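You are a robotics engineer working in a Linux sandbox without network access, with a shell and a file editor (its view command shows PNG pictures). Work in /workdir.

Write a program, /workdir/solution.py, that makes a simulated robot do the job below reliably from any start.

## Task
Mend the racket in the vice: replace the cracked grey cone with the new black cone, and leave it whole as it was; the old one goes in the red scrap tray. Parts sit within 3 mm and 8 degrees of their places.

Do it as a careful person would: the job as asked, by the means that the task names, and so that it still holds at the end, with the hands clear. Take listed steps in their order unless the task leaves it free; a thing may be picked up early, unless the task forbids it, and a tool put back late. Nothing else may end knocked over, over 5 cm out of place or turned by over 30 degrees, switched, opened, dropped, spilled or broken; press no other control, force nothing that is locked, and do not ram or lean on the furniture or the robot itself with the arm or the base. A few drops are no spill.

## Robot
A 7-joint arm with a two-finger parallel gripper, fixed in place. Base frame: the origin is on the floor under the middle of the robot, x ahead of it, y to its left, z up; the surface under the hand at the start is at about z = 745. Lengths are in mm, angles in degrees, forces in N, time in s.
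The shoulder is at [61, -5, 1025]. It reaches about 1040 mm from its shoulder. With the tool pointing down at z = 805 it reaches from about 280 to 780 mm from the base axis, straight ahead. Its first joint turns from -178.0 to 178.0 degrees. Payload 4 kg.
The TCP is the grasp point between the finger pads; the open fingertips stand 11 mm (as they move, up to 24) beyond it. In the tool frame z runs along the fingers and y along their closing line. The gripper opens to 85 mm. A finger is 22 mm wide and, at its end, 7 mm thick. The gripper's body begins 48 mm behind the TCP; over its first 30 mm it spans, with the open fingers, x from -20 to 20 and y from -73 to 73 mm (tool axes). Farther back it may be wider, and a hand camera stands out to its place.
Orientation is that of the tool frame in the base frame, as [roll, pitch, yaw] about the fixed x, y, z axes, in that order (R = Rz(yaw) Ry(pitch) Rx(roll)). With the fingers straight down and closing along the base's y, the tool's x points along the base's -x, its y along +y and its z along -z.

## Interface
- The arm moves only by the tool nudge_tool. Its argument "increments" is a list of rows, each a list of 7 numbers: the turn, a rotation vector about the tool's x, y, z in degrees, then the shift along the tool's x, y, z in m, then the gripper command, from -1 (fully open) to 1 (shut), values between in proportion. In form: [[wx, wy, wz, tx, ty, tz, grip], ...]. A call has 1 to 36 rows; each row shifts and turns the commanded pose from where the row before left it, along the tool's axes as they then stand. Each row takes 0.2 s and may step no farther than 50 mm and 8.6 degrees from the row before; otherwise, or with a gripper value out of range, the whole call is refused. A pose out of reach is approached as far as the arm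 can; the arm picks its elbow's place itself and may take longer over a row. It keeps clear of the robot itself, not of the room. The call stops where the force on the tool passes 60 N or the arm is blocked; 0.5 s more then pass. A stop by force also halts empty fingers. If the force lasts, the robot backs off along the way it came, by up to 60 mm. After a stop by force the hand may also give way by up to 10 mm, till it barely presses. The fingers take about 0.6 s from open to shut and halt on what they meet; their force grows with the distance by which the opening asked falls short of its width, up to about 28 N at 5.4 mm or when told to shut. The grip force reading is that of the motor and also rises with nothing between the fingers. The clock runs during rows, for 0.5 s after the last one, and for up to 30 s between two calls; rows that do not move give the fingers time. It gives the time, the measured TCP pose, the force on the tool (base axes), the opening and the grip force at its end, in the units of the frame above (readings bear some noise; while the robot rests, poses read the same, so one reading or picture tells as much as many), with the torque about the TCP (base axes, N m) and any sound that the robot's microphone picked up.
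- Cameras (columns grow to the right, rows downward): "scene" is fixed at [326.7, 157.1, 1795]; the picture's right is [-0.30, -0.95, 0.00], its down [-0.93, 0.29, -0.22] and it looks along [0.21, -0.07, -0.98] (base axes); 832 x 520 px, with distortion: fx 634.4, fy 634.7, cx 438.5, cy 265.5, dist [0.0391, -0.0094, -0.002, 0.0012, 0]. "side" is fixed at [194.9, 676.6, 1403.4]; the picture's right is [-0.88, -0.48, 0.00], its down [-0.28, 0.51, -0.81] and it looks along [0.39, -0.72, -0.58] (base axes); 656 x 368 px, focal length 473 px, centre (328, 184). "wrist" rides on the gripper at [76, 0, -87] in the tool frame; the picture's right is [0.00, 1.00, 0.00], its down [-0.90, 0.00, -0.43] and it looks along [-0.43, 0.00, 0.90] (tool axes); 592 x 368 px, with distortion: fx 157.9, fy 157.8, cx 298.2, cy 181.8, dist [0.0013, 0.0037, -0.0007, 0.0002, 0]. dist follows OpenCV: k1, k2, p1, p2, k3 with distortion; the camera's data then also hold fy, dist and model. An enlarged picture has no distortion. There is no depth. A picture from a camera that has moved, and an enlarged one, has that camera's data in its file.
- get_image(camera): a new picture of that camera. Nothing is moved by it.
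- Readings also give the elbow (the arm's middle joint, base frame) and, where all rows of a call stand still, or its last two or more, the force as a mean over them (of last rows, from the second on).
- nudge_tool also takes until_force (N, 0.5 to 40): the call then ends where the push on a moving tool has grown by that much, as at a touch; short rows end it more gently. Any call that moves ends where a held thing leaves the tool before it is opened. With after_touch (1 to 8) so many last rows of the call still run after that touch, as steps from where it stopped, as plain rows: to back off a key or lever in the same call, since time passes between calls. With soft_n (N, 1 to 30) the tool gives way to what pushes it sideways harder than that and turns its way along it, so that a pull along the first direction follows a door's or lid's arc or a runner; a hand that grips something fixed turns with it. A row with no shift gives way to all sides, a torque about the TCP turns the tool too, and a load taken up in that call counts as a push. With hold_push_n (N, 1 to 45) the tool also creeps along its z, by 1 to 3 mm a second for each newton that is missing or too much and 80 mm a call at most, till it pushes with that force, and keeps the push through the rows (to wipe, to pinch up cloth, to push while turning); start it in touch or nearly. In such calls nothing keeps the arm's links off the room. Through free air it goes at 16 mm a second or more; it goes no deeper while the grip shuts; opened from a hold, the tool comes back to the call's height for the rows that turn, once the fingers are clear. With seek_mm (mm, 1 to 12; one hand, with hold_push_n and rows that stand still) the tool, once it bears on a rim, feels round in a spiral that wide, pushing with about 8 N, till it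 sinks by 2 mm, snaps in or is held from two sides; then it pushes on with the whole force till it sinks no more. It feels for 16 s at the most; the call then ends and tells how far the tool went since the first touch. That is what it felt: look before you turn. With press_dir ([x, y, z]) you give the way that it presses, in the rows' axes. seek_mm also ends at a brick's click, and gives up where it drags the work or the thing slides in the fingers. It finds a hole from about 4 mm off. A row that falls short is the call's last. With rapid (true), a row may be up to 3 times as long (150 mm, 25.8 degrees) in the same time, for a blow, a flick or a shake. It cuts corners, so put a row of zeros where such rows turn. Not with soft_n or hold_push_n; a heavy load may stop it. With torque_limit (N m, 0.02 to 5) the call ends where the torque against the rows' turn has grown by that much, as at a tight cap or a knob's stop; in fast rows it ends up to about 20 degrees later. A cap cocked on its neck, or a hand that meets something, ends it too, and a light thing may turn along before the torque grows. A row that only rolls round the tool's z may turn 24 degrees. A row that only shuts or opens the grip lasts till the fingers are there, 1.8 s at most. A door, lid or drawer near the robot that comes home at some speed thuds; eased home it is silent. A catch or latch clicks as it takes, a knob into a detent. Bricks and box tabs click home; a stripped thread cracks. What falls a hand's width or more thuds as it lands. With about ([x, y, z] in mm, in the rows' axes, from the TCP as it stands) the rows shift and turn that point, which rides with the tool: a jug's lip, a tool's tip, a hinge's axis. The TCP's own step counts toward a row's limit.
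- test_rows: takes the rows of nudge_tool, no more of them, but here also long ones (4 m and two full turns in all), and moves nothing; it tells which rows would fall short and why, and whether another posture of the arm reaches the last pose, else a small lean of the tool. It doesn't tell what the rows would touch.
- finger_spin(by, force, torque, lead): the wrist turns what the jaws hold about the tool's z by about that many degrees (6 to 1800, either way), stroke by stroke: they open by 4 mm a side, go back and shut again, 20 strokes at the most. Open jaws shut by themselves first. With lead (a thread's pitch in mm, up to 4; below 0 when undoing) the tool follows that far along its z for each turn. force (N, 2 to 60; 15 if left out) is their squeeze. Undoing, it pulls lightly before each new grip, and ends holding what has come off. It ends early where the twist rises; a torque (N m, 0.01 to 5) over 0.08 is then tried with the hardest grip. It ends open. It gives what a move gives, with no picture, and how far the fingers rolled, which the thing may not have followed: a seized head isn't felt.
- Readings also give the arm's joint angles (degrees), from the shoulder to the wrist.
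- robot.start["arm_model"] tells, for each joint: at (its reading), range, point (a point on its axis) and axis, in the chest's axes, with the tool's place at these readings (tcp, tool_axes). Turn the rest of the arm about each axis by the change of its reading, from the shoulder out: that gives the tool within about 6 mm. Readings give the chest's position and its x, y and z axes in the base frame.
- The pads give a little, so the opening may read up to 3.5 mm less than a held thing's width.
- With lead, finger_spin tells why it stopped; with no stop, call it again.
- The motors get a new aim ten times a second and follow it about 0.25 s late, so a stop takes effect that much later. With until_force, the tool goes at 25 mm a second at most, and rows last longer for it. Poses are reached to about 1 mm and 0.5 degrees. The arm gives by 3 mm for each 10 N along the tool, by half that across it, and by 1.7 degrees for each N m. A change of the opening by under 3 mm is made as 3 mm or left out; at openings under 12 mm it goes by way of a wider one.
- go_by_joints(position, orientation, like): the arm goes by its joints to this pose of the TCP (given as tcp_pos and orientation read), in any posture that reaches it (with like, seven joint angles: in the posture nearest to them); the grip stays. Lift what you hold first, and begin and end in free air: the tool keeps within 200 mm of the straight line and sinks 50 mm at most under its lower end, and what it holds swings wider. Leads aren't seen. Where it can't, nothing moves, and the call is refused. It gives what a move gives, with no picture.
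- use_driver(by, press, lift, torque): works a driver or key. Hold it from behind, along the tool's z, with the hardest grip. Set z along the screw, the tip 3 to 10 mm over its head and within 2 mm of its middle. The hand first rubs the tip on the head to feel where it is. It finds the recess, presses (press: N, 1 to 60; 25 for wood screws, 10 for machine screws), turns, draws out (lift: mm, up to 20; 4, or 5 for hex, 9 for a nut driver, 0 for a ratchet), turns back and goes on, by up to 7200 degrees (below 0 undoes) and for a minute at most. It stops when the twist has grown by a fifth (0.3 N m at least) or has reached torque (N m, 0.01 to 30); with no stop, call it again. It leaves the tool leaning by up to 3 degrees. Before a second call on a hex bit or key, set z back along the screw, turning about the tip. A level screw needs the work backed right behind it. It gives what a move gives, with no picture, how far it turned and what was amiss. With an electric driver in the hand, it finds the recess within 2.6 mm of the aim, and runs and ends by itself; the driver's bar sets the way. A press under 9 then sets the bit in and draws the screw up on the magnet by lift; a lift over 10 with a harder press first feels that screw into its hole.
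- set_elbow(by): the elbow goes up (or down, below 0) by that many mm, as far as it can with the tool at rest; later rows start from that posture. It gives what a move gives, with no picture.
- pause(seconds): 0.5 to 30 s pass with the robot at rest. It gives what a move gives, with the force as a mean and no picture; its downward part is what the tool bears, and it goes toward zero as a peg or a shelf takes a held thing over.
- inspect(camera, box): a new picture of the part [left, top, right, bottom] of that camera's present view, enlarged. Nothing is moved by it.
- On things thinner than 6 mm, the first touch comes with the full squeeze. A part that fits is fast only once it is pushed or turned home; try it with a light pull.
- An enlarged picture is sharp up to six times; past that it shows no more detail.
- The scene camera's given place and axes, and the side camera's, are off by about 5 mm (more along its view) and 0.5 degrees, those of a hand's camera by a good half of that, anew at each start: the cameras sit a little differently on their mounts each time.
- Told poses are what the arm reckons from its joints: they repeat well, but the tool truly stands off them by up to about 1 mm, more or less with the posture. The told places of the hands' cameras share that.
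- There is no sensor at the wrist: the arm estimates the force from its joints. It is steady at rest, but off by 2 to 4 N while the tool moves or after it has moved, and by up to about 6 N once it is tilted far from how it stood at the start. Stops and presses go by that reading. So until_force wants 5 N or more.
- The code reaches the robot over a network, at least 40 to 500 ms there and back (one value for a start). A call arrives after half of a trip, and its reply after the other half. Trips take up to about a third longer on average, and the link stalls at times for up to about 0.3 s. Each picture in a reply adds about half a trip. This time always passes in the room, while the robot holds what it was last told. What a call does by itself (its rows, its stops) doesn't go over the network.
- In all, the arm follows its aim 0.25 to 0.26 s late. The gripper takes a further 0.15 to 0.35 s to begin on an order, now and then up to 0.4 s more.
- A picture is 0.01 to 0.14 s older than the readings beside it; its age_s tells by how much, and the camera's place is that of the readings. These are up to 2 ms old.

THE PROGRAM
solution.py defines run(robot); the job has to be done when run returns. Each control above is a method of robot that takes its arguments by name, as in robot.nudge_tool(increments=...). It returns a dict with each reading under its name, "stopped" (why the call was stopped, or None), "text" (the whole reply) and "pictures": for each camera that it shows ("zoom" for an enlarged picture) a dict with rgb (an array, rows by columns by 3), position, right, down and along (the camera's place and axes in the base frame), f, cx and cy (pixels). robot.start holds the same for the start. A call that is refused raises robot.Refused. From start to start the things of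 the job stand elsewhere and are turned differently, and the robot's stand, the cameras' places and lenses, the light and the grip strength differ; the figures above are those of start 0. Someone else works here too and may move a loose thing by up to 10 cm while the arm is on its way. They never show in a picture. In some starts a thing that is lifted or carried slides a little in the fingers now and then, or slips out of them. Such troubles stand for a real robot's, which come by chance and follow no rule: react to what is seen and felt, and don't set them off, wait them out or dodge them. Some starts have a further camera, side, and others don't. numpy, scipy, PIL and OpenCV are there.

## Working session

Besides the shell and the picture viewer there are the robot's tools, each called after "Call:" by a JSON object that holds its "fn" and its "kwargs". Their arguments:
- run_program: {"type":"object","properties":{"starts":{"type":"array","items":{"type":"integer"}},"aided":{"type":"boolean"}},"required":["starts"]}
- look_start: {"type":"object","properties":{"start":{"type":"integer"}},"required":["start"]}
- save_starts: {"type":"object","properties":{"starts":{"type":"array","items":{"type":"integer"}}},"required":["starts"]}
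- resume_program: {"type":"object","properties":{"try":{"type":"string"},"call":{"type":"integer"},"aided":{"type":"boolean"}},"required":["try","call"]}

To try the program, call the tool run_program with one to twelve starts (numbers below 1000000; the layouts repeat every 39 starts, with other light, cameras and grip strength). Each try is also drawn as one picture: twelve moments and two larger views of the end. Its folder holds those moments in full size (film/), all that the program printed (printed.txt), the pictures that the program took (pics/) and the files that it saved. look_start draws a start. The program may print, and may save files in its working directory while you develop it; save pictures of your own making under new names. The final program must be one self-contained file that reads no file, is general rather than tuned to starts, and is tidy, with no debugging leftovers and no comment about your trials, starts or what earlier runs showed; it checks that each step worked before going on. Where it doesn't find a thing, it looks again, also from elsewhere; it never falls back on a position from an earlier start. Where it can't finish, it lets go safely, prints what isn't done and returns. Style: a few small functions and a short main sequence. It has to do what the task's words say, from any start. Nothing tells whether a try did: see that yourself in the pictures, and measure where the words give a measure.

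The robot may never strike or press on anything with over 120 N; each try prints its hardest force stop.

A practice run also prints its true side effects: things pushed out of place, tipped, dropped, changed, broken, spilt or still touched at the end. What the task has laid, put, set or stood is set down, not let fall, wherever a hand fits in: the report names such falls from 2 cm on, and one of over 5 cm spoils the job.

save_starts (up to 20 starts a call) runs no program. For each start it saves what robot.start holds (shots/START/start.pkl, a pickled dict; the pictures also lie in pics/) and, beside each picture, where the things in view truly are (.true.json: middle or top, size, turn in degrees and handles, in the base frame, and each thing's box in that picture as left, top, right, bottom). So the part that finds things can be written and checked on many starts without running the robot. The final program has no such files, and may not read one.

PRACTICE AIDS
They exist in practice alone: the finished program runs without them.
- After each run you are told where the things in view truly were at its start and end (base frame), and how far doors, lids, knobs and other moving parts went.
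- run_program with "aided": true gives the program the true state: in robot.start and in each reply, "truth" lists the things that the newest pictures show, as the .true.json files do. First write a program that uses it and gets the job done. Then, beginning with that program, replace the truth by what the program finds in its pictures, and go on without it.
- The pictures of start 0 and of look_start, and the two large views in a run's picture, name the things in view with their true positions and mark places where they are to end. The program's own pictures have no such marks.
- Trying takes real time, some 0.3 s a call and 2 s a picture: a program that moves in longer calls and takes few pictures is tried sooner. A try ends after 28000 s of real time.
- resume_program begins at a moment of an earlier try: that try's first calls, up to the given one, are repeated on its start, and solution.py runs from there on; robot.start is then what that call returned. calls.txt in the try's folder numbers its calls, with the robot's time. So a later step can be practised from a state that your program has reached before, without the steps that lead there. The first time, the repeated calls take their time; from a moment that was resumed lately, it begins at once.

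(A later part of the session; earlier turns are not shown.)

```bash
cd /workdir; cat core.py | sed -n 480,1000p
```

```text
        self.shaft = self.tray = None
        self.where = {}
        self.blocked = []

    def along(self, x, y=0.0, z=0.0):
        """A pose in the shaft's frame, with y counted toward the robot."""
        return self.shaft @ shift(x, y * np.sign(inv(self.shaft)[1, 3]), z)

    def heading(self):
        return bearing(self.shaft[:3, 0])

    def middle(self, part):
        return origin(self.where[part] @ part.middle)

    def on_shaft(self, part):
        x, y, z = origin(inv(self.shaft) @ self.where[part])
        return x < TIP and np.hypot(y, z) < 12

    def in_tray(self, place):
        if self.tray is None:
            return False
        x, y, _ = apply(inv(self.tray), place[None])[0]
        return abs(x) < TRAY_LENGTH / 2 and abs(y) < TRAY_WIDTH / 2

    def ground(self, place):
        return np.r_[place[:2], TABLE + TRAY_FLOOR * self.in_tray(place)]

    def things(self, without=None, walls=TRAY_WALLS):
        """Poses and boxes of the fixture, the parts and the tray's walls."""
        found = [(self.shaft, box) for box in FIXTURE]
        found += [(pose, part.box) for part, pose in self.where.items() if part is not without]
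        return found + [(self.tray, wall) for wall in walls if self.tray is not None]

    def leaflet(self):
        """Boxes that step back like the leaflet, as near behind racket and tray as it could stand."""
        back = origin(self.along(0, -1) - self.shaft)
        rim = [] if self.tray is None else (apply(self.tray, TRAY_OUTLINE[0]) - origin(self.shaft)) @ back
        foot = max([55, *rim]) + 5
        return [(self.along(100, -foot - rise / 2 - 100, rise - 25), [(-500, 500), (-100, 100), (-35, 35)])
                for rise in (0, 70, 140, 210)]

    def room(self, points, without=None):
        """The least gap that points leave to the obstacles when they come down from above."""
        if self.shaft is None:
            return np.inf
        gaps = []
        for pose, box in self.things(without) + self.leaflet():
            low, high = np.transpose(box)
            level = apply(pose, (low + high)[None] / 2)[0, 2]
            local = apply(inv(pose), np.maximum(points, (-np.inf, -np.inf, level)))
            gaps.append(np.maximum(low - local, local - high).max(axis=1).min())
        return min(gaps)

    def room_to_hold(self, part, pose, grip):
        tool = pose @ grip.tool
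        if not (reachable(tool) and reachable(shift(z=80) @ tool)) or any(apart(tool, b) < 15 for b in self.blocked):
            return -np.inf
        hand = apply(tool, hand_points(grip.width + SPREAD))
        if hand[:, 2].min() < TABLE - 8:
            return -np.inf
        return self.room(np.vstack([hand, apply(pose, part.outline[0, ::4])]), part)

    def table_spots(self, part):
        """Poses for a part on the table before the shaft's end, the nearest first."""
        offsets = sorted(product(range(-90, 200, 35), range(100, 290, 35)), key=norm)
        return [shift(*self.ground(origin(self.along(TIP + x, y)))) @ turn('Z', self.heading()) @ part.lying
                for x, y in offsets]

    def tray_spots(self, part):
        """Poses for a part in the tray, the most central first."""
        offsets = sorted(product(range(-32, 33, 8), range(-24, 25, 8)), key=norm)
        return [shift(*origin(self.tray @ shift(x, y, TRAY_FLOOR))) @ turn('Z', self.heading() + swing) @ part.lying
                for x, y in offsets for swing in sorted(range(-180, 180, 18), key=abs)]

    def best_spot(self, part, grip, spots, enough):
        return roomiest(spots, lambda spot: self.room_to_hold(part, spot, grip), enough)

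    def best_roll(self, part, grip):
        """Of the eight poses that are alike for the part, the one that suits this grip."""
        return self.best_spot(part, grip, [self.where[part] @ turn('X', 45 * k) for k in range(8)], np.inf)

    def strays(self, view, without):
        """Places at which the picture shows edges that nothing known accounts for."""
        busy = np.uint8(norm(view.hide(self.things(without)).edges([1]), axis=2) > 0.35)
        blobs = view.blobs(cv2.morphologyEx(busy, cv2.MORPH_CLOSE, np.ones((7, 7))), TABLE + 12)
        return [place for place, area in blobs if 250 < area < 8000 and self.room(place[None], without) > -8]


# ---------------------------------------------------------------- the job

class Job:
    """The steps of the repair. Each raises Mishap where it finds that it has not worked."""

    def __init__(self, robot):
        self.arm, self.bench = Arm(robot), Bench()
        self.held = self.grip = None
        self.seated = set()
        self.exits = []
        self.rebuilds, self.unfinished = 0, None

    # Moving

    def move(self, goal, step=30, **guard):
        arrived = self.arm.move(goal, step, **guard)
        if self.held:
            part = self.held
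            self.bench.where[part] = self.arm.tool @ inv(self.grip.tool)
            if self.arm.opening < self.grip.width - 6:
                self.held = None
                raise Mishap(f'the {part.name} slipped out of the fingers')
        return arrived

    def place(self, pose, step=30, **guard):
        """Move the held part to a pose."""
        return self.move(pose @ self.grip.tool, step, **guard)

    def travel(self, goal):
        """Go by the lowest route that clears the things on the way and stays within reach."""
        body = hand_points(self.arm.opening)
        if self.held:
            body = np.vstack([body, apply(inv(self.grip.tool), self.held.outline[0, ::4])])

        def room(route):
            poses = [pose for leg in zip(route, route[1:]) for pose in between(*leg, 20)]
            sweep = np.vstack([apply(pose, body) for pose in poses])
            gap = min(self.bench.room(sweep, self.held), sweep[:, 2].min() - TABLE - TRAY_RIM)
            return gap if all(map(reachable, poses)) else min(gap, 4)

        for waypoint in roomiest(routes(self.arm.aim, goal), room, 10)[0] + [goal]:
            if apart(waypoint, self.arm.aim) > 1.5 and not (self.move(waypoint) or self.move(waypoint, 10)):
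                raise Mishap('the arm could not go where it should')

    def hover(self, place, heading):
        """Take the camera over a place, if possible looking toward heading; whether there is room for it."""
        poses = [drawn_in(pointing_down(place + (0, 0, height), way), back) @ shift(-10)
                 for way in (heading, self.bench.heading(), 150) for back in (0, 40, 80, 130) for height in (85, 120)]
        body = hand_points(self.arm.opening)
        pose, room = roomiest(filter(reachable, poses), lambda pose: self.bench.room(apply(pose, body), self.held), 15)
        if room > 5:
            self.travel(pose)
        return room > 5

    # Finding

    def survey(self):
        """Pictures of the table from one high place after another."""
        for x, y, heading in LOOKOUTS:
            self.travel(pointing_down((x, y, TABLE + 335), heading, 0))
            yield self.arm.look()

    def calibrate(self):
        """Learn where the camera truly sits from a picture of the open fingers over bare table."""
        for x, y in ((60, 130), (120, 200), (0, 200)):
            self.travel(pointing_down(origin(self.bench.along(TIP + x, y, 150)), self.bench.heading(), 0))
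            view = self.arm.look(origin(self.arm.tool), 55)
            fingers, score = fit([view], FINGER_OUTLINE, self.arm.tool, [10, 10, 12, 0, 0, 1.2])
            if score > 2 * GOOD_FIT:
                self.arm.eye_error += view.pose[:3, :3].T @ origin(self.arm.tool - fingers)
                return
        raise Mishap('the fingers could not be made out in the picture')

    def view_racket(self):
        views = []
        for x, y in ((60, 0), (140, 50), (TIP, 0)):
            self.travel(pointing_down(origin(self.bench.along(x + 10, y, 90)), self.bench.heading()))
            views.append(self.arm.look(origin(self.bench.along(x - 20)), 75))
        return views

    def find_racket(self):
        self.arm.set_jaws(85)
        self.arm.swing(pointing_down((*LOOKOUTS[0][:2], TABLE + 335), LOOKOUTS[0][2], 0))
        for view in self.survey():
            guess = guess_shaft(view)
            if guess is None:
                continue
            self.believe_shaft(guess)
            self.calibrate()
            views = self.view_racket()
            shaft, score = fit(views, RACKET_OUTLINE, guess @ shift(130), [20, 15, 6, 0, 0, 8], shift(-130), (6, 3, 1))
            shaft, score = fit(views, RACKET_OUTLINE, shaft @ shift(130), [8, 2, 4, 0, 0, 1.5], shift(-130), (2, 1))
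            if score > GOOD_FIT:
                self.seated = {OLD_CONE, *GRIP_PARTS}
                return self.believe_shaft(shaft)
        raise Mishap('the racket was not found')

    def believe_shaft(self, shaft):
        self.bench.shaft = shaft
        self.bench.where = {part: shaft @ shift(part.seat) for part in [OLD_CONE] + GRIP_PARTS}

    def see_tray(self, place):
        """Fit the tray's rim around the red patch that is nearest to a place."""
        view = self.arm.look(place, 170)
        patches = [spot for spot, area in view.blobs(view.colours()['red'], TABLE + 15) if area > 800]
        if not patches:
            return False
        spot = min(patches, key=lambda spot: norm(spot - place))
        tray, score = fit_resting(view, TRAY_OUTLINE, TRAY_RESTS, np.r_[spot[:2], TABLE], 40)
        if score > GOOD_FIT:
            self.bench.tray = tray
        return score > GOOD_FIT

    def find_tray(self):
        for view in self.survey():
            if any(self.see_tray(place) for place, area in view.blobs(view.colours()['red'], TABLE + 15)[:2]):
                return
        raise Mishap('the scrap tray was not found')

    def check_tray(self):
        """Look at the tray from close by, since it may have been moved."""
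        place = origin(self.bench.tray)
        if not (self.hover(place + (0, 0, 40), self.bench.heading()) and self.see_tray(place)):
            self.find_tray()

    def see_part(self, part, place):
        """Best fit of a part that rests near a place, and its score."""
        view = self.arm.look(place, 50 + part.length / 2).hide(self.bench.things(part, TRAY_RIMS))
        pose, score = fit_resting(view, part.outline, part.rests, self.bench.ground(place), 18 + part.length / 6)
        if part in self.bench.where and part.profile is not CONE_PROFILE:
            pose = max(pose, pose @ part.flip, key=lambda either: either[:3, 0] @ self.bench.where[part][:3, 0])
        return pose, score

    def see_on_shaft(self, part, x, slide):
        """Where along the shaft a part is, within slide of x, and how far it is turned; None if it is not there."""
        focus = origin(self.bench.along(x + min(part.length / 2, 35)))
        self.hover(focus, self.bench.heading())
        view = self.arm.look(focus, 45)
        pose, score = fit([view], part.outline, self.bench.along(x), [slide, 2, 1.5, 23, 0, 0], blurs=(3, 2, 1))
        pose = inv(self.bench.shaft) @ pose
        return (pose[0, 3], bearing(pose[1:3, 1])) if score > 0.7 * GOOD_FIT else None

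    def confirm(self, part):
        """Look closely where the part is believed to be; whether it is there or near by."""
        believed = self.bench.where[part]
        if self.bench.on_shaft(part):
            seen = self.see_on_shaft(part, max(origin(inv(self.bench.shaft) @ believed)[0], part.seat), 12)
            if seen:
                self.bench.where[part] = self.bench.along(seen[0])
                return True
        place = self.bench.ground(self.bench.middle(part)) + (0, 0, part.width / 2)
        for swing in (0, 90, -90):
            if self.hover(place, bearing(believed[:3, 0]) + swing):
                pose, score = self.see_part(part, place)
                if score > GOOD_FIT:
                    self.bench.where[part] = pose
                    return True
        return False

    def locate(self, part):
        if part in self.seated or part in self.bench.where and self.confirm(part):
            return
        for view in self.survey():
            view.open[int(self.arm.pixel(origin(self.arm.tool @ shift(12, 0, 26)))[0].imag):] = 0
            sightings = [self.see_part(part, place) for place in self.bench.strays(view, part)[:8]]
            pose, score = max(sightings, key=lambda found: found[1], default=(None, 0))
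            if score > GOOD_FIT:
                self.bench.where[part] = pose
                if self.confirm(part):
                    return
        raise Mishap(f'the {part.name} was not found')

    # Handling

    def descend(self, tool, force, slack):
        """Come down to a tool pose from above, stopping at a touch. A pose that fails is not chosen again."""
        self.bench.blocked.append(tool)
        self.travel(shift(z=45) @ tool)
        for limit in (force, force + 4):
            self.move(tool, 5, until_force=limit)
            if norm(origin(self.arm.tool - tool)) < slack:
                del self.bench.blocked[-1]
                return
        raise Mishap('the hand met something on its way down')

    def pick(self, part, pose, grip):
        self.arm.set_jaws(grip.width + SPREAD)
        self.descend(pose @ grip.tool, 10, 5)
        self.seated.discard(part)
        self.arm.set_jaws(0)
        if abs(self.arm.opening - grip.width) > 3:
            raise Mishap(f'the fingers missed the {part.name}')
        self.held, self.grip = part, grip

    def release(self):
        self.arm.set_jaws(min(self.arm.opening + SPREAD, 85))
        self.held = None
        self.move(shift(z=45) @ self.arm.aim, 15)

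    def measure_grip(self):
        """See how the held part sits in the fingers, as it may have slid."""
        part, tool = self.held, self.arm.tool
        pivot = tool @ shift(z=12)
        local = inv(pivot) @ tool @ inv(self.grip.tool)
        view = self.arm.look(origin(pivot @ local @ shift(5)), 42)
        pose, score = fit([view], part.outline, pivot, [10, 1.2, 10, 0, 14, 0], local, (2, 1))
        if score > GOOD_FIT * 0.8:
            grip = inv(pose) @ tool
            self.grip = self.grip._replace(tool=shift(y=-grip[1, 3]) @ grip)
            self.bench.where[part] = pose
        return score > GOOD_FIT * 0.8

    def draw_off(self, part, grip):
        """Take a part off the shaft; where it comes off tells exactly where the shaft's tip is."""
        pose = self.bench.where[part]
        self.pick(part, pose, grip)
        if part is CAP:
            self.place(pose @ shift(10), 1)
        elif origin(inv(self.bench.shaft) @ pose)[0] < TIP - 8:
            self.place(self.bench.along(TIP - 8), 10)
        at_tip = self.arm.tool
        if not self.place(self.bench.along(TIP + STANDOFF), 6):
            raise Mishap(f'the {part.name} would not come off')
        if self.measure_grip():
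            self.exits.append(origin(inv(self.bench.shaft) @ at_tip @ inv(self.grip.tool))[1:])

    def take(self, part, spots):
        """Get a part into the hand, by a grip with which it can be laid on one of the spots."""
        def room_there(grip):
            return self.bench.best_spot(part, grip, spots, 5)[1]

        def room(grip):
            here = self.bench.best_roll(part, grip)[1]
            return min(here, room_there(grip)) if here > -10 else here

        if self.bench.on_shaft(part):
            return self.draw_off(part, roomiest([part.grip, part.upright_grip], room_there, 5)[0])
        grip, gap = roomiest(part.grips, room, 5)
        if gap < -10:
            raise Mishap(f'the {part.name} lies where the hand cannot take it')
        self.pick(part, self.bench.best_roll(part, grip)[0], grip)

    def lay(self, spots, enough):
        """Set the held part down on the best of the spots, and let go."""
        part = self.held
        spot, room = self.bench.best_spot(part, self.grip, spots, enough)
        if room < 0:
            raise Mishap(f'there is no room to lay the {part.name} down')
        self.descend(shift(z=-1) @ spot @ self.grip.tool, 8, 12)
        self.bench.where[part] = spot
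        self.release()

    def enter(self):
        """Get the held part's bore over the shaft's tip, feeling around it if need be."""
        tip = self.bench.shaft @ shift(TIP, *np.median(self.exits or [(0, 0)], axis=0))
        self.travel(tip @ shift(STANDOFF + 10) @ self.grip.tool)
        self.place(tip @ shift(STANDOFF), 5)
        for y, z in ((0, 0), (0, 0), (0, 2.5), (0, -2.5), (2.5, 0), (-2.5, 0)):
            self.measure_grip()
            self.place(tip @ shift(STANDOFF - 5, y, z), 3)
            self.place(tip @ shift(-16, y, z), 2, until_force=18)
            if origin(inv(tip) @ self.bench.where[self.held])[0] < -6:
                return tip @ shift(-TIP, y, z)
            self.place(tip @ shift(STANDOFF, y, z), 5)
        if self.held is CAP:
            # Its closed end may be in front: it is to be laid down the other way round.
            self.grip = self.grip._replace(tool=CAP.flip @ self.grip.tool)
        raise Mishap(f'the {self.held.name} would not go onto the shaft')

    def snap_home(self, line):
        """Push the held cap along a line till it snaps in."""
        self.arm.snapped = False
        for force in (30, 40, 40):
            self.place(line @ shift(CAP.seat - force), 2, until_force=force)
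            if self.arm.snapped:
                return
        raise Mishap('the butt cap would not snap in')

    def slide_home(self, line):
        """Slide the held part to its seat, bearing down on the shaft so that it does not roll when let go."""
        part = self.held
        line = shift(*origin(self.bench.along(0, 1.1, -5.5) - self.bench.shaft)) @ line
        self.place(line @ shift(part.seat + 8), 6, until_force=25)
        for beyond in (8, 12, 16):
            self.place(line @ shift(part.seat - beyond), 2, until_force=30)
            if origin(inv(line) @ self.bench.where[part])[0] < part.seat + 2.5:
                return
        raise Mishap(f'the {part.name} would not go home')

    def let_go(self):
        """Leave what is held on the shaft or on the table, and take the hand up."""
        for _ in range(3):
            if self.held and not self.bench.on_shaft(self.held):
                with suppress(Mishap):
                    return self.lay(self.bench.table_spots(self.held), 25)
        if self.held and not self.bench.on_shaft(self.held):
            self.arm.move(shift(z=TABLE - self.arm.aim[2, 3]) @ self.arm.aim, 5, until_force=8)
        self.release()

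    # Steps

    def park(self, part):
        self.locate(part)
        if self.bench.on_shaft(part):
            self.draw_off(part, part.grip)
            self.lay(self.bench.table_spots(part), 25)
            self.locate(part)

    def scrap(self, part):
        self.locate(part)
        if self.bench.on_shaft(part) or not self.bench.in_tray(self.bench.middle(part)):
            self.take(part, self.bench.tray_spots(part))
            self.check_tray()
            self.lay(self.bench.tray_spots(part), 12)
            self.check_tray()
            self.locate(part)
        if not self.bench.in_tray(self.bench.middle(part)):
            raise Mishap(f'the {part.name} is not in the tray')

    def mount(self, part):
        self.locate(part)
        if self.bench.on_shaft(part):
            self.pick(part, self.bench.where[part], part.grip)
            line = self.bench.shaft
        else:
            if self.bench.best_roll(part, part.grip)[1] < 4:
                self.take(part, self.bench.table_spots(part))
                self.lay(self.bench.table_spots(part), 25)
                self.locate(part)
            pose, room = self.bench.best_roll(part, part.grip)
            if room < 0:
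                raise Mishap(f'the {part.name} lies awkwardly')
            self.pick(part, pose, part.grip)
            line = self.enter()
        (self.snap_home if part is CAP else self.slide_home)(line)
        self.release()
        self.bench.where[part] = self.bench.along(part.seat)
        self.seated.add(part)

    def in_place(self, part):
        seen = self.see_on_shaft(part, part.seat, 0 if part is HANDLE else 6)
        return seen and abs(seen[0] - part.seat) < 3 and abs(seen[1]) < 7.5

    def inspect(self):
        """Check the parts once they have stopped rocking; the steps that put right what is amiss."""
        self.arm.robot.pause(seconds=30)
        amiss = list(dropwhile(self.in_place, [NEW_CONE] + GRIP_PARTS))
        if amiss and self.rebuilds == REBUILDS:
            self.unfinished = f'the {amiss[0].name} is not in line with its place'
        elif amiss:
            self.rebuilds += 1
            return self.stripping(amiss) + self.building(amiss)

    def stripping(self, parts):
        return [(self.park, part) for part in reversed(parts)]

    def building(self, parts):
        return [(self.mount, part) for part in parts] + [(self.inspect,)]

    def persist(self, step, *parts):
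        """Do a step, and do it again from a fresh look where it goes wrong; any steps that it calls for."""
        for tries_left in reversed(range(TRIES)):
            try:
                return step(*parts) or []
            except (Mishap, self.arm.robot.Refused) as mishap:
                print(f'{step.__name__}: {mishap}')
                self.let_go()
                if not tries_left:
                    raise


def run(robot):
    job = Job(robot)
    steps = [(job.find_racket,), (job.find_tray,), (job.locate, NEW_CONE)]
    steps += job.stripping(GRIP_PARTS) + [(job.scrap, OLD_CONE)] + job.building([NEW_CONE] + GRIP_PARTS)
    try:
        while steps:
            steps[:1] = job.persist(*steps[0])
        print(f'Not done: {job.unfinished}.' if job.unfinished else 'The racket is mended.')
    except (Mishap, robot.Refused) as reason:
        print(f'Stopped: {reason}. Not done:',
              ', '.join(' '.join([step.__name__] + [part.name for part in parts]) for step, *parts in steps))
```

```bash
cd /workdir; cat dev.py; echo ------; cat devx.py; ls; ls runs | tail -30
```

```text
# ======== development wrapper ========
import pickle as _pk, builtins as _bi, traceback as _tb, time as _tm
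np.set_printoptions(precision=1,suppress=True,linewidth=200)
_LOG=open('log.txt','w')
def log(*a):
    _LOG.write(' '.join(str(x) for x in a)+'\n'); _LOG.flush()
def print(*a):
    log('PRINT',*a); _bi.print(*a)
_N=[0]; _J=[None]; _calls=[0]
def _caller(k=2):
    import sys
    f=sys._getframe(k); out=[]
    while f and len(out)<3:
        n=f.f_code.co_name
        if n not in('move','place','_w','_move','<listcomp>','<genexpr>','persist'): out.append(n)
        f=f.f_back
    return '<'.join(out)
_om=Arm.move
def _move(self,goal,step=30,**g):
    r=_om(self,goal,step,**g); t=self.reading
    ex=[l for l in t['text'].split('\n') if not l.startswith(('clock','tcp_pos','orient','wrist_f','ft_t','opening','gripper_f','joint','elbow','chest','mean f'))]
    log(f"  mv {_caller():28s} t={t['clock']:.0f} c={coordinates(self.tool)} e={origin(self.tool-goal)} F={t['wrist_force']} op={t['opening']} j6,7={t['joint angles'][5:]}",(t['stopped'] or '')[:90],[e for e in ex if e!=t['stopped']] or '')
    return r
Arm.move=_move
_oj=Arm.set_jaws
def _jaws(self,o):
    _oj(self,o); log(f"  jaws {o:.0f} -> {self.opening} gf={self.reading['gripper_force']} F={self.reading['wrist_force']}")
Arm.set_jaws=_jaws
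_ov=View.__init__
def _vi(self,picture,eye_error=np.zeros(3)):
    _ov(self,picture,eye_error); self.raw=picture; self.err=np.array(eye_error); self.name='start'
View.__init__=_vi
_ol=Arm.look
def _look(self,*a,**k):
    v=_ol(self,*a,**k); _N[0]+=1; v.name='%03d_%s'%(_N[0],_caller().split('<')[0])
    cv2.imwrite(v.name+'.png',v.raw['rgb'][...,::-1]); b=_J[0].bench
    _pk.dump(dict(pic={k:x for k,x in v.raw.items() if k!='rgb'},tool=self.tool,err=v.err,args=a,shaft=b.shaft,tray=b.tray,where={p.name:m for p,m in b.where.items()}),open(v.name+'.pkl','wb'))
    log('  look',v.name); return v
Arm.look=_look
_of=fit; _depth=[0]
def _desc(m): return f"{origin(m)} h={bearing(m[:3,0]):.1f} p={np.degrees(np.arcsin(np.clip(m[2,0],-1,1))):.1f}"
def fit(views,model,pivot,span,local=np.eye(4),*a,**k):
    m,s=_of(views,model,pivot,span,local,*a,**k)
    if not _depth[0]: log(f'  fit {_caller():28s} {_desc(m)} score={s:.2f} d={origin(inv(pivot@local)@m)}')
    return m,s
_or=fit_resting
def fit_resting(view,*a):
    _depth[0]=1; m,s=_or(view,*a); _depth[0]=0
    log(f'  rest {_caller():28s} {_desc(m)} score={s:.2f}'); return m,s
_op=Job.persist
def _persist(self,step,*parts):
    log('==',step.__name__,*[p.name for p in parts],'cpu %.0f'%_tm.process_time()); return _op(self,step,*parts)
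Job.persist=_persist
_oi=Job.__init__
def _ji(self,robot):
    _oi(self,robot); _J[0]=self
Job.__init__=_ji
_ob=Bench.best_spot
def _bs(self,part,grip,spots,enough):
    m,r=_ob(self,part,grip,spots,enough)
    if m is not None: log(f'  spot {_caller():28s} {_desc(m)} room={r:.1f}')
    return m,r
Bench.best_spot=_bs
_run=run
def run(robot):
    try: _run(robot)
    except Exception:
        log(_tb.format_exc()); raise
    finally:
        log('exits',np.array(_J[0].exits).round(1).tolist(),'cpu %.0f'%_tm.process_time())
------

def roll_of(job,part,n=3):
    b=job.bench; at=origin(b.along(part.seat+min(part.length/2,35))); a=[]
    for _ in range(n):
        m,sc=_of([_ol(job.arm,at,40)],part.outline,b.along(part.seat),[3,2,2,23,0,0],np.eye(4),(2,1)); a.append(bearing((inv(b.shaft)@m)[1:3,1]))
    return np.mean(a),np.ptp(a)/2
_omt=Job.mount
def mount(self,part):
    _omt(self,part)
    if part is not CAP: _bi.print(part.name.split()[-1],'%.1f(%.0f)'%roll_of(self,part),end='; ')
Job.mount=mount
def inspect(self):
    self.arm.robot.pause(seconds=30); _bi.print('END',end=' ')
    for part in [NEW_CONE]+GRIP_PARTS:
        r=self.see_on_shaft(part,part.seat,0 if part is HANDLE else 6); _bi.print(r and '%.1f/%.1f'%(r[0]-part.seat,r[1]),end='; ')
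Job.inspect=inspect
ba.pkl
ba.py
ba2.py
core.py
core_v1.py
core_v2.py
dev.py
devx.py
lib0.py
lib1.py
log.txt
main1.py
mont.py
o0.txt
o1.txt
off1.py
off2.py
off3.py
off4.py
off5.py
pics
plan1.py
runs
shots
solution.py
start0
stat1.py
state55.py
t1.py
t2.py
t3.py
t4.py
t5.py
t6.py
t7.py
t8.py
t9.py
tab.py
v
vis.py
020_start14
020_start22
020_start23
020_start25
020_start26
020_start28
021_start55
022_start55
023_start22
023_start28
023_start34
023_start35
024_start22
024_start28
024_start37
024_start38
025_start22
025_start25
025_start28
025_start34
025_start37
025_start89
026_start22
026_start25
027_start22
027_start25
027_start28
027_start34
027_start37
027_start89
```

```bash
cd /workdir; grep -n "slide_home" runs/027_start22/log.txt | head -20; ls runs/026_start22 | head -5; grep -n "mv" runs/026_start22/log.txt | sed -n 100,125p | cut -c1-220
```

```text
146:  mv slide_home<mount<mount       t=184 c=[596.8  97.3 819.4 -89.9  14.8   0.1] e=[ 1.3 -0.7  5.1] F=[-0.9, 2.4, 8.0] op=24.7 j6,7=[53.8, -70.7]  
147:  mv slide_home<mount<mount       t=187 c=[596.5  89.5 819.6 -89.6  15.    0.1] e=[1.  7.5 5.3] F=[-1.3, 11.5, 7.9] op=24.7 j6,7=[54.1, -69.5]  
167:  mv slide_home<mount<mount       t=218 c=[596.7 122.2 817.9 -90.1  14.9   0. ] e=[1.2 1.4 4.1] F=[-4.0, 3.4, 1.6] op=26.8 j6,7=[52.9, -73.9]  
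168:  mv slide_home<mount<mount       t=220 c=[596.8 112.8 818.2 -89.8  15.1   0.1] e=[1.3 8.  4.4] F=[-1.5, 10.2, 1.8] op=26.8 j6,7=[53.1, -72.5]  
188:  mv slide_home<mount<mount       t=250 c=[596.7 168.2 820.  -90.2  15.1   0.1] e=[1.1 1.9 5.2] F=[-2.7, 4.4, 8.3] op=24.7 j6,7=[52.4, -78.6]  
189:  mv slide_home<mount<mount       t=252 c=[596.5 157.5 820.  -90.   15.2   0.1] e=[1.  7.2 5.2] F=[-3.8, 10.3, 7.8] op=24.7 j6,7=[52.5, -77.2]  
209:  mv slide_home<mount<mount       t=276 c=[596.5 267.6 818.9 -90.   15.5   0. ] e=[0.9 0.7 5.2] F=[-2.6, 2.0, 8.0] op=23.9 j6,7=[52.9, -89.0]  
210:  mv slide_home<mount<mount       t=278 c=[596.3 257.9 818.8 -89.6  15.7   0.3] e=[0.7 7.  5.1] F=[0.4, 9.9, 5.1] op=23.9 j6,7=[52.4, -87.3]  
001_survey.pkl
001_survey.png
002_calibrate.pkl
002_calibrate.png
003_view_racket.pkl
206:  mv trial<mount<_persist         t=267 c=[596.4 123.2 818.3 -90.2  15.2  -0.1] e=[ 0.5  0.1 -0.4] F=[1.0, -0.7, 0.1] op=27.3 j6,7=[53.1, -73.6]  
207:  mv trial<mount<_persist         t=269 c=[595.7 114.8 818.8 -89.8  15.4  -0.1] e=[-0.2  6.7  0.1] F=[1.2, 9.5, -0.1] op=27.3 j6,7=[53.5, -72.3]  
209:  mv trial<mount<_persist         t=272 c=[597.2 114.3 863.7 -89.9  14.8   0.1] e=[ 0.5 -0.8 -0. ] F=[1.1, 0.3, -1.2] op=42.9 j6,7=[58.9, -75.5]  
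211:  mv trial<mount<_persist         t=274 c=[596.9 115.1 843.8 -89.8  14.9  -0. ] e=[0.2 0.  0.1] F=[1.1, -0.2, 0.6] op=42.9 j6,7=[56.4, -74.3]  
212:  mv trial<mount<_persist         t=275 c=[593.1 114.5 818.7 -86.3  14.4  14.3] e=[-0.4 -0.6  0.4] F=[-0.4, -0.8, 0.3] op=42.9 j6,7=[29.7, -60.4]  
214:  mv trial<mount<_persist         t=278 c=[596.8 131.5 819.3 -90.1  15.2  -0.1] e=[0.1 0.4 0.6] F=[-1.6, 0.8, 1.2] op=26.8 j6,7=[53.4, -74.3]  
215:  mv trial<mount<_persist         t=280 c=[595.8 123.3 819.3 -90.1  15.2   0.1] e=[0.7 0.2 0.6] F=[0.7, 0.9, 2.0] op=26.8 j6,7=[53.0, -73.3]  
216:  mv trial<mount<_persist         t=281 c=[595.8 114.5 819.2 -89.8  15.4   0.1] e=[0.7 6.4 0.5] F=[2.8, 7.6, 2.8] op=26.8 j6,7=[53.2, -71.8]  
218:  mv trial<mount<_persist         t=285 c=[597.  115.2 863.  -89.8  14.9   0.1] e=[ 0.3  0.1 -0.7] F=[0.9, 0.1, 0.5] op=42.9 j6,7=[58.8, -75.2]  
220:  mv trial<mount<_persist         t=287 c=[596.8 115.1 843.7 -89.7  15.    0.1] e=[ 0.1  0.  -0. ] F=[1.2, 0.0, 0.2] op=42.9 j6,7=[56.4, -74.0]  
221:  mv trial<mount<_persist         t=288 c=[593.6 115.  818.1 -86.4  14.5  14.2] e=[ 0.  -0.1 -0.2] F=[0.4, 0.3, -0.5] op=42.9 j6,7=[30.0, -60.2]  
223:  mv trial<mount<_persist         t=291 c=[596.7 131.6 818.6 -90.1  14.8  -0.1] e=[-0.   0.5 -0.1] F=[-0.7, 0.2, 0.0] op=27.3 j6,7=[53.3, -74.4]  
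224:  mv trial<mount<_persist         t=292 c=[596.8 125.1 817.8 -89.9  15.   -0.1] e=[-1.5  2.   2.1] F=[-5.3, 3.2, 5.8] op=27.3 j6,7=[53.5, -73.4]  
225:  mv trial<mount<_persist         t=294 c=[596.8 114.7 817.7 -89.8  15.1  -0.1] e=[-1.5  6.6  2. ] F=[-3.6, 6.5, 5.6] op=27.3 j6,7=[53.6, -72.1]  
227:  mv trial<mount<_persist         t=297 c=[597.  115.3 863.9 -89.8  15.1   0. ] e=[0.3 0.2 0.2] F=[0.9, -0.2, 1.2] op=43.2 j6,7=[59.2, -75.0]  
229:  mv trial<mount<_persist         t=299 c=[596.4 115.2 843.3 -89.8  15.2  -0.1] e=[-0.3  0.1 -0.4] F=[0.5, 0.4, 0.6] op=43.2 j6,7=[56.7, -73.7]  
230:  mv trial<mount<_persist         t=300 c=[600.  114.4 818.9 -93.1  14.6 -12.1] e=[ 0.6 -0.7  0.5] F=[0.6, -0.8, 0.1] op=43.2 j6,7=[72.4, -79.8]  
232:  mv trial<mount<_persist         t=303 c=[596.6 131.4 818.8 -89.9  15.    0.2] e=[-0.1  0.3  0.1] F=[-0.4, -1.1, 0.0] op=27.3 j6,7=[52.8, -73.9]  
233:  mv trial<mount<_persist         t=304 c=[596.7 125.6 818.6 -89.8  15.2   0.2] e=[-0.8  2.5  2.9] F=[-3.8, 2.5, 7.5] op=26.8 j6,7=[53.0, -73.1]  
234:  mv trial<mount<_persist         t=306 c=[596.6 114.5 818.9 -89.6  15.4   0.2] e=[-0.9  6.4  3.2] F=[-3.9, 7.6, 7.1] op=26.8 j6,7=[53.4, -71.6]  
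236:  mv trial<mount<_persist         t=309 c=[597.  114.8 863.5 -90.1  14.8   0.2] e=[ 0.3 -0.3 -0.2] F=[1.1, 0.5, 0.1] op=42.9 j6,7=[58.6, -75.3]  
238:  mv trial<mount<_persist         t=311 c=[597.3 114.4 842.8 -90.1  14.9   0.1] e=[ 0.6 -0.7 -0.9] F=[1.1, -1.1, -0.7] op=42.9 j6,7=[56.2, -74.1]  
239:  mv trial<mount<_persist         t=312 c=[598.2 115.1 818.6 -91.7  15.   -6.2] e=[ 0.1  0.  -0. ] F=[0.2, 0.0, -0.1] op=42.9 j6,7=[63.2, -76.4]  
241:  mv trial<mount<_persist         t=315 c=[596.1 131.  818.2 -90.2  14.9  -0.2] e=[-0.6 -0.1 -0.5] F=[0.8, 0.1, -0.3] op=26.8 j6,7=[53.3, -74.4]  
242:  mv trial<mount<_persist         t=316 c=[596.4 124.  818.2 -90.   15.2  -0.1] e=[-0.3  0.9  2.5] F=[-1.9, 2.4, 5.6] op=26.8 j6,7=[53.4, -73.2]  
243:  mv trial<mount<_persist         t=318 c=[596.5 114.8 818.2 -89.8  15.3  -0. ] e=[-0.2  6.7  2.5] F=[-0.2, 7.1, 6.1] op=26.8 j6,7=[53.5, -72.0]  
```

```bash
cd /workdir; cp core.py core_v3.py; sed -i 's/self.bench.along(0, 1.1, -5.5)/self.bench.along(0, 2.3, -7)/' core.py; cat core.py dev.py devx.py > solution.py; grep -n "along(0, 2.3" core.py
```

```text
849:        line = shift(*origin(self.bench.along(0, 2.3, -7) - self.bench.shaft)) @ line
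```

Call:
{"fn": "run_program", "kwargs": {"starts": [22,25,28,34,37,89]}}

```text
start 22: the program ran to its end; ended at 345 s after 199 calls; force stops 0; side effects: none; picture: runs/028_start22/film.png
truly, at the start (base frame, mm): new black cone middle [452.0, -51.0, 758.0], turned 79.0 degrees; blue collar middle [596.0, 112.0, 804.0], turned -90.0 degrees; orange racket handle middle [596.0, 185.0, 804.0], turned 90.0 degrees; balance ring middle [596.0, 255.0, 804.0], turned -90.0 degrees; white butt cap middle [596.0, 271.0, 805.0], turned -90.0 degrees; cracked grey cone middle [596.0, 83.0, 804.0], turned -90.0 degrees; red scrap tray top [472.0, 91.0, 749.0], turned -151.0 degrees; red scrap tray middle [472.0, 91.0, 759.0], turned -151.0 degrees
truly, at the end (base frame, mm): new black cone middle [596.0, 83.0, 804.0], turned 0.0 degrees; blue collar middle [596.0, 112.0, 805.0], turned 0.0 degrees; orange racket handle middle [596.0, 184.0, 804.0], turned 0.0 degrees; balance ring middle [596.0, 254.0, 804.0], turned 0.0 degrees; white butt cap middle [596.0, 271.0, 805.0], turned 0.0 degrees; cracked grey cone middle [473.0, 91.0, 761.0], turned 108.0 degrees; red scrap tray top [472.0, 91.0, 749.0], turned -151.0 degrees; handle leaflet middle [801.0, 267.0, 878.0], turned -95.0 degrees; red scrap tray middle [472.0, 91.0, 759.0], turned -151.0 degrees
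cone -6.7(0); collar -8.3(1); handle -1.6(0); ring -7.6(2); END -0.4/-9.1; 0.1/-9.0; -0.0/-2.2; -1.3/-8.7; -0.0/-1.8; The racket is mended.

start 25: the program ran to its end; ended at 422 s after 202 calls; force stops 0; side effects: none; picture: runs/028_start25/film.png
truly, at the start (base frame, mm): new black cone middle [418.0, -38.0, 758.0], turned 61.0 degrees; blue collar middle [646.0, 12.0, 804.0], turned -90.0 degrees; orange racket handle middle [646.0, 85.0, 804.0], turned 90.0 degrees; balance ring middle [646.0, 155.0, 804.0], turned -90.0 degrees; white butt cap middle [646.0, 171.0, 805.0], turned -90.0 degrees; cracked grey cone middle [646.0, -17.0, 804.0], turned -90.0 degrees; red scrap tray top [664.0, 220.0, 749.0], turned 11.0 degrees; red scrap tray middle [664.0, 220.0, 759.0], turned 11.0 degrees
truly, at the end (base frame, mm): new black cone middle [646.0, -17.0, 804.0], turned 0.0 degrees; blue collar middle [646.0, 12.0, 804.0], turned 0.0 degrees; orange racket handle middle [646.0, 84.0, 804.0], turned 0.0 degrees; balance ring middle [646.0, 154.0, 804.0], turned 0.0 degrees; white butt cap middle [646.0, 171.0, 805.0], turned -179.0 degrees; cracked grey cone middle [648.0, 222.0, 761.0], turned -53.0 degrees; red scrap tray top [664.0, 220.0, 749.0], turned 11.0 degrees; red scrap tray middle [664.0, 220.0, 759.0], turned 11.0 degrees; handle leaflet middle [891.0, 120.0, 878.0], turned -88.0 degrees
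cone -5.9(0); collar -6.3(3); handle -3.7(1); ring -0.9(0); END -0.5/-7.3; -0.4/-9.9; 0.0/-7.6; -0.7/-0.6; -0.5/-0.0; The racket is mended.

start 28: the program ran to its end; ended at 353 s after 193 calls; force stops 0; side effects: none; picture: runs/028_start28/film.png
truly, at the start (base frame, mm): new black cone middle [398.0, -100.0, 758.0], turned 78.0 degrees; blue collar middle [596.0, 12.0, 804.0], turned -90.0 degrees; orange racket handle middle [596.0, 85.0, 804.0], turned 90.0 degrees; balance ring middle [596.0, 155.0, 804.0], turned -90.0 degrees; white butt cap middle [596.0, 171.0, 805.0], turned -90.0 degrees; cracked grey cone middle [596.0, -17.0, 804.0], turned -90.0 degrees; red scrap tray top [487.0, 44.0, 749.0], turned -162.0 degrees; red scrap tray middle [487.0, 44.0, 759.0], turned -162.0 degrees; handle leaflet middle [794.0, -41.0, 878.0], turned -94.0 degrees
truly, at the end (base frame, mm): new black cone middle [596.0, -17.0, 804.0], turned 0.0 degrees; blue collar middle [596.0, 12.0, 804.0], turned 0.0 degrees; orange racket handle middle [596.0, 84.0, 804.0], turned 0.0 degrees; balance ring middle [596.0, 154.0, 804.0], turned -180.0 degrees; white butt cap middle [596.0, 171.0, 805.0], turned -5.0 degrees; cracked grey cone middle [489.0, 44.0, 763.0], turned -162.0 degrees; red scrap tray top [487.0, 44.0, 749.0], turned -162.0 degrees; red scrap tray middle [487.0, 44.0, 759.0], turned -162.0 degrees; handle leaflet middle [794.0, -41.0, 878.0], turned -94.0 degrees
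cone -6.7(0); collar -12.7(0); handle -9.0(0); ring 8.5(2); END -0.5/-9.4; -0.2/-13.3; 0.0/-5.5; -1.6/9.5; -0.5/0.2; The racket is mended.

start 34: the program ran to its end; ended at 347 s after 208 calls; force stops 0; side effects: none; picture: runs/028_start34/film.png
truly, at the start (base frame, mm): new black cone middle [487.0, -110.0, 758.0], turned 102.0 degrees; blue collar middle [596.0, 62.0, 804.0], turned -90.0 degrees; orange racket handle middle [596.0, 135.0, 804.0], turned 90.0 degrees; balance ring middle [596.0, 205.0, 804.0], turned -90.0 degrees; white butt cap middle [596.0, 221.0, 805.0], turned -90.0 degrees; cracked grey cone middle [596.0, 33.0, 804.0], turned -90.0 degrees; red scrap tray top [442.0, 49.0, 749.0], turned -143.0 degrees; red scrap tray middle [442.0, 49.0, 759.0], turned -143.0 degrees; handle leaflet middle [802.0, 38.0, 878.0], turned -94.0 degrees
truly, at the end (base frame, mm): new black cone middle [596.0, 33.0, 804.0], turned -180.0 degrees; blue collar middle [596.0, 62.0, 804.0], turned 0.0 degrees; orange racket handle middle [596.0, 134.0, 804.0], turned 0.0 degrees; balance ring middle [596.0, 204.0, 804.0], turned -180.0 degrees; white butt cap middle [596.0, 221.0, 805.0], turned -28.0 degrees; cracked grey cone middle [443.0, 46.0, 761.0], turned 126.0 degrees; red scrap tray top [442.0, 49.0, 749.0], turned -143.0 degrees; red scrap tray middle [442.0, 49.0, 759.0], turned -143.0 degrees; handle leaflet middle [802.0, 38.0, 878.0], turned -94.0 degrees
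cone -4.6(0); collar -5.4(2); handle -2.0(0); ring -0.3(1); END -0.5/-4.1; 0.6/-5.4; 0.0/-4.1; -1.0/-0.2; 0.4/-0.5; The racket is mended.

start 37: the program ran to its end; ended at 507 s after 223 calls; force stops 0; side effects: none; picture: runs/028_start37/film.png
truly, at the start (base frame, mm): new black cone middle [545.0, -95.0, 758.0], turned 62.0 degrees; blue collar middle [696.0, 112.0, 804.0], turned -90.0 degrees; orange racket handle middle [696.0, 185.0, 804.0], turned 90.0 degrees; balance ring middle [696.0, 255.0, 804.0], turned -90.0 degrees; white butt cap middle [696.0, 271.0, 805.0], turned -90.0 degrees; cracked grey cone middle [696.0, 83.0, 804.0], turned -90.0 degrees; red scrap tray top [687.0, 337.0, 749.0], turned -83.0 degrees
truly, at the end (base frame, mm): new black cone middle [696.0, 83.0, 804.0], turned -1.0 degrees; blue collar middle [696.0, 112.0, 804.0], turned 0.0 degrees; orange racket handle middle [696.0, 184.0, 804.0], turned 0.0 degrees; balance ring middle [696.0, 254.0, 804.0], turned 0.0 degrees; white butt cap middle [696.0, 271.0, 805.0], turned 0.0 degrees; cracked grey cone middle [688.0, 342.0, 761.0], turned 0.0 degrees; red scrap tray top [687.0, 337.0, 749.0], turned -83.0 degrees; red scrap tray middle [687.0, 337.0, 759.0], turned -83.0 degrees; handle leaflet middle [874.0, 248.0, 878.0], turned -87.0 degrees
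cone -7.3(0); collar -8.2(1); handle -5.7(2); ring -7.2(2); END -1.0/-8.0; -0.4/-14.2; 0.0/-11.4; -1.3/-9.7; -0.3/-1.7; The racket is mended.

start 89: the program ran to its end; ended at 372 s after 198 calls; force stops 0; side effects: none; picture: runs/028_start89/film.png
truly, at the start (base frame, mm): new black cone middle [546.0, -43.0, 758.0], turned 57.0 degrees; blue collar middle [696.0, 12.0, 804.0], turned -90.0 degrees; orange racket handle middle [696.0, 84.0, 804.0], turned 90.0 degrees; balance ring middle [696.0, 154.0, 804.0], turned -90.0 degrees; white butt cap middle [696.0, 171.0, 805.0], turned -90.0 degrees; cracked grey cone middle [696.0, -17.0, 804.0], turned -90.0 degrees; red scrap tray top [678.0, 133.0, 749.0], turned 68.0 degrees; red scrap tray middle [678.0, 133.0, 759.0], turned 68.0 degrees
truly, at the end (base frame, mm): new black cone middle [696.0, -18.0, 804.0], turned 0.0 degrees; blue collar middle [696.0, 12.0, 804.0], turned 0.0 degrees; orange racket handle middle [696.0, 84.0, 804.0], turned 0.0 degrees; balance ring middle [696.0, 154.0, 804.0], turned 0.0 degrees; white butt cap middle [696.0, 171.0, 805.0], turned -1.0 degrees; cracked grey cone middle [664.0, 120.0, 763.0], turned -155.0 degrees; red scrap tray top [678.0, 133.0, 749.0], turned 68.0 degrees; red scrap tray middle [678.0, 133.0, 759.0], turned 68.0 degrees; handle leaflet middle [873.0, 125.0, 878.0], turned -87.0 degrees
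cone -5.9(0); collar -11.3(0); handle -7.5(0); ring -10.5(0); END -0.3/-4.3; -0.8/-12.9; 0.0/-9.8; -0.6/-10.9; -0.2/-0.3; The racket is mended.
```

```bash
cd /workdir; sed -i 's/self.bench.along(0, 2.3, -7)/self.bench.along(0, 1.7, -7)/' core.py; cat core.py dev.py devx.py > solution.py; for s in 22 25 28 34 37 89; do grep -h "mv slide_home" runs/028_start$s/log.txt | awk 'NR%2==0' | sed 's/.*e=/e=/; s/op=.*//' | tr '\n' ' '; echo; grep exits runs/028_start$s/log.txt; done
```

```text
e=[1.8 8.2 6.6] F=[3.9, 11.3, 10.2]  e=[1.8 7.9 6.8] F=[1.6, 10.7, 12.1]  e=[2.  7.6 6.6] F=[2.4, 9.6, 7.5]  e=[1.5 6.6 7.7] F=[2.7, 8.3, 8.7]  
exits [[0.4, 0.9], [0.2, 0.7], [0.3, -0.1], [0.4, -0.2], [0.4, 0.2]] cpu 16
e=[1.2 7.2 5.9] F=[0.1, 11.5, 10.7]  e=[1.6 7.6 6.4] F=[2.2, 11.3, 10.6]  e=[1.5 6.8 6. ] F=[1.3, 10.0, 8.7]  e=[1.7 6.6 6.7] F=[2.2, 8.4, 6.3]  
exits [[-0.0, 0.9], [0.1, 1.1], [0.3, 1.2], [0.3, 1.0], [0.3, 4.5]] cpu 17
e=[1.3 7.9 6.2] F=[0.9, 16.1, 10.7]  e=[1.3 8.5 6.3] F=[0.1, 14.4, 10.5]  e=[1.6 7.6 6.7] F=[-0.5, 13.0, 12.7]  e=[2.  7.2 6.7] F=[-1.7, 9.8, 10.9]  
exits [[-0.5, 1.2], [0.5, 2.0], [0.5, 0.8], [0.4, 0.8], [0.2, 0.6]] cpu 14
e=[1.6 7.3 6.1] F=[4.4, 9.6, 10.6]  e=[1.3 7.4 6.5] F=[4.0, 8.8, 9.9]  e=[1.8 7.  6.2] F=[2.1, 11.4, 8.9]  e=[2.  6.8 6.6] F=[2.2, 4.8, 9.1]  
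exits [[0.1, 0.6], [-0.1, 0.1], [0.1, 0.1], [-0.0, -0.1], [-0.3, 0.8]] cpu 16
e=[1.2 7.3 6.5] F=[4.0, 11.4, 8.4]  e=[1.1 7.3 5.4] F=[4.2, 10.1, 7.9]  e=[1.5 6.7 6.7] F=[2.6, 9.4, 10.0]  e=[1.5 6.9 5.4] F=[3.7, 8.4, 6.1]  
exits [[0.2, -0.7], [0.1, 0.4], [0.1, -0.2], [-0.3, 0.3], [0.3, 0.1]] cpu 17
e=[2.  7.3 6.2] F=[2.3, 8.7, 8.5]  e=[2.1 7.7 6.4] F=[2.8, 7.7, 6.5]  e=[2.  7.2 6.6] F=[-0.9, 7.8, 8.6]  e=[2.  7.5 6.1] F=[0.5, 7.4, 7.5]  
exits [[-0.2, 1.3], [0.1, 1.6], [0.1, 1.6], [-0.0, 1.8], [0.1, 1.9]] cpu 24
```

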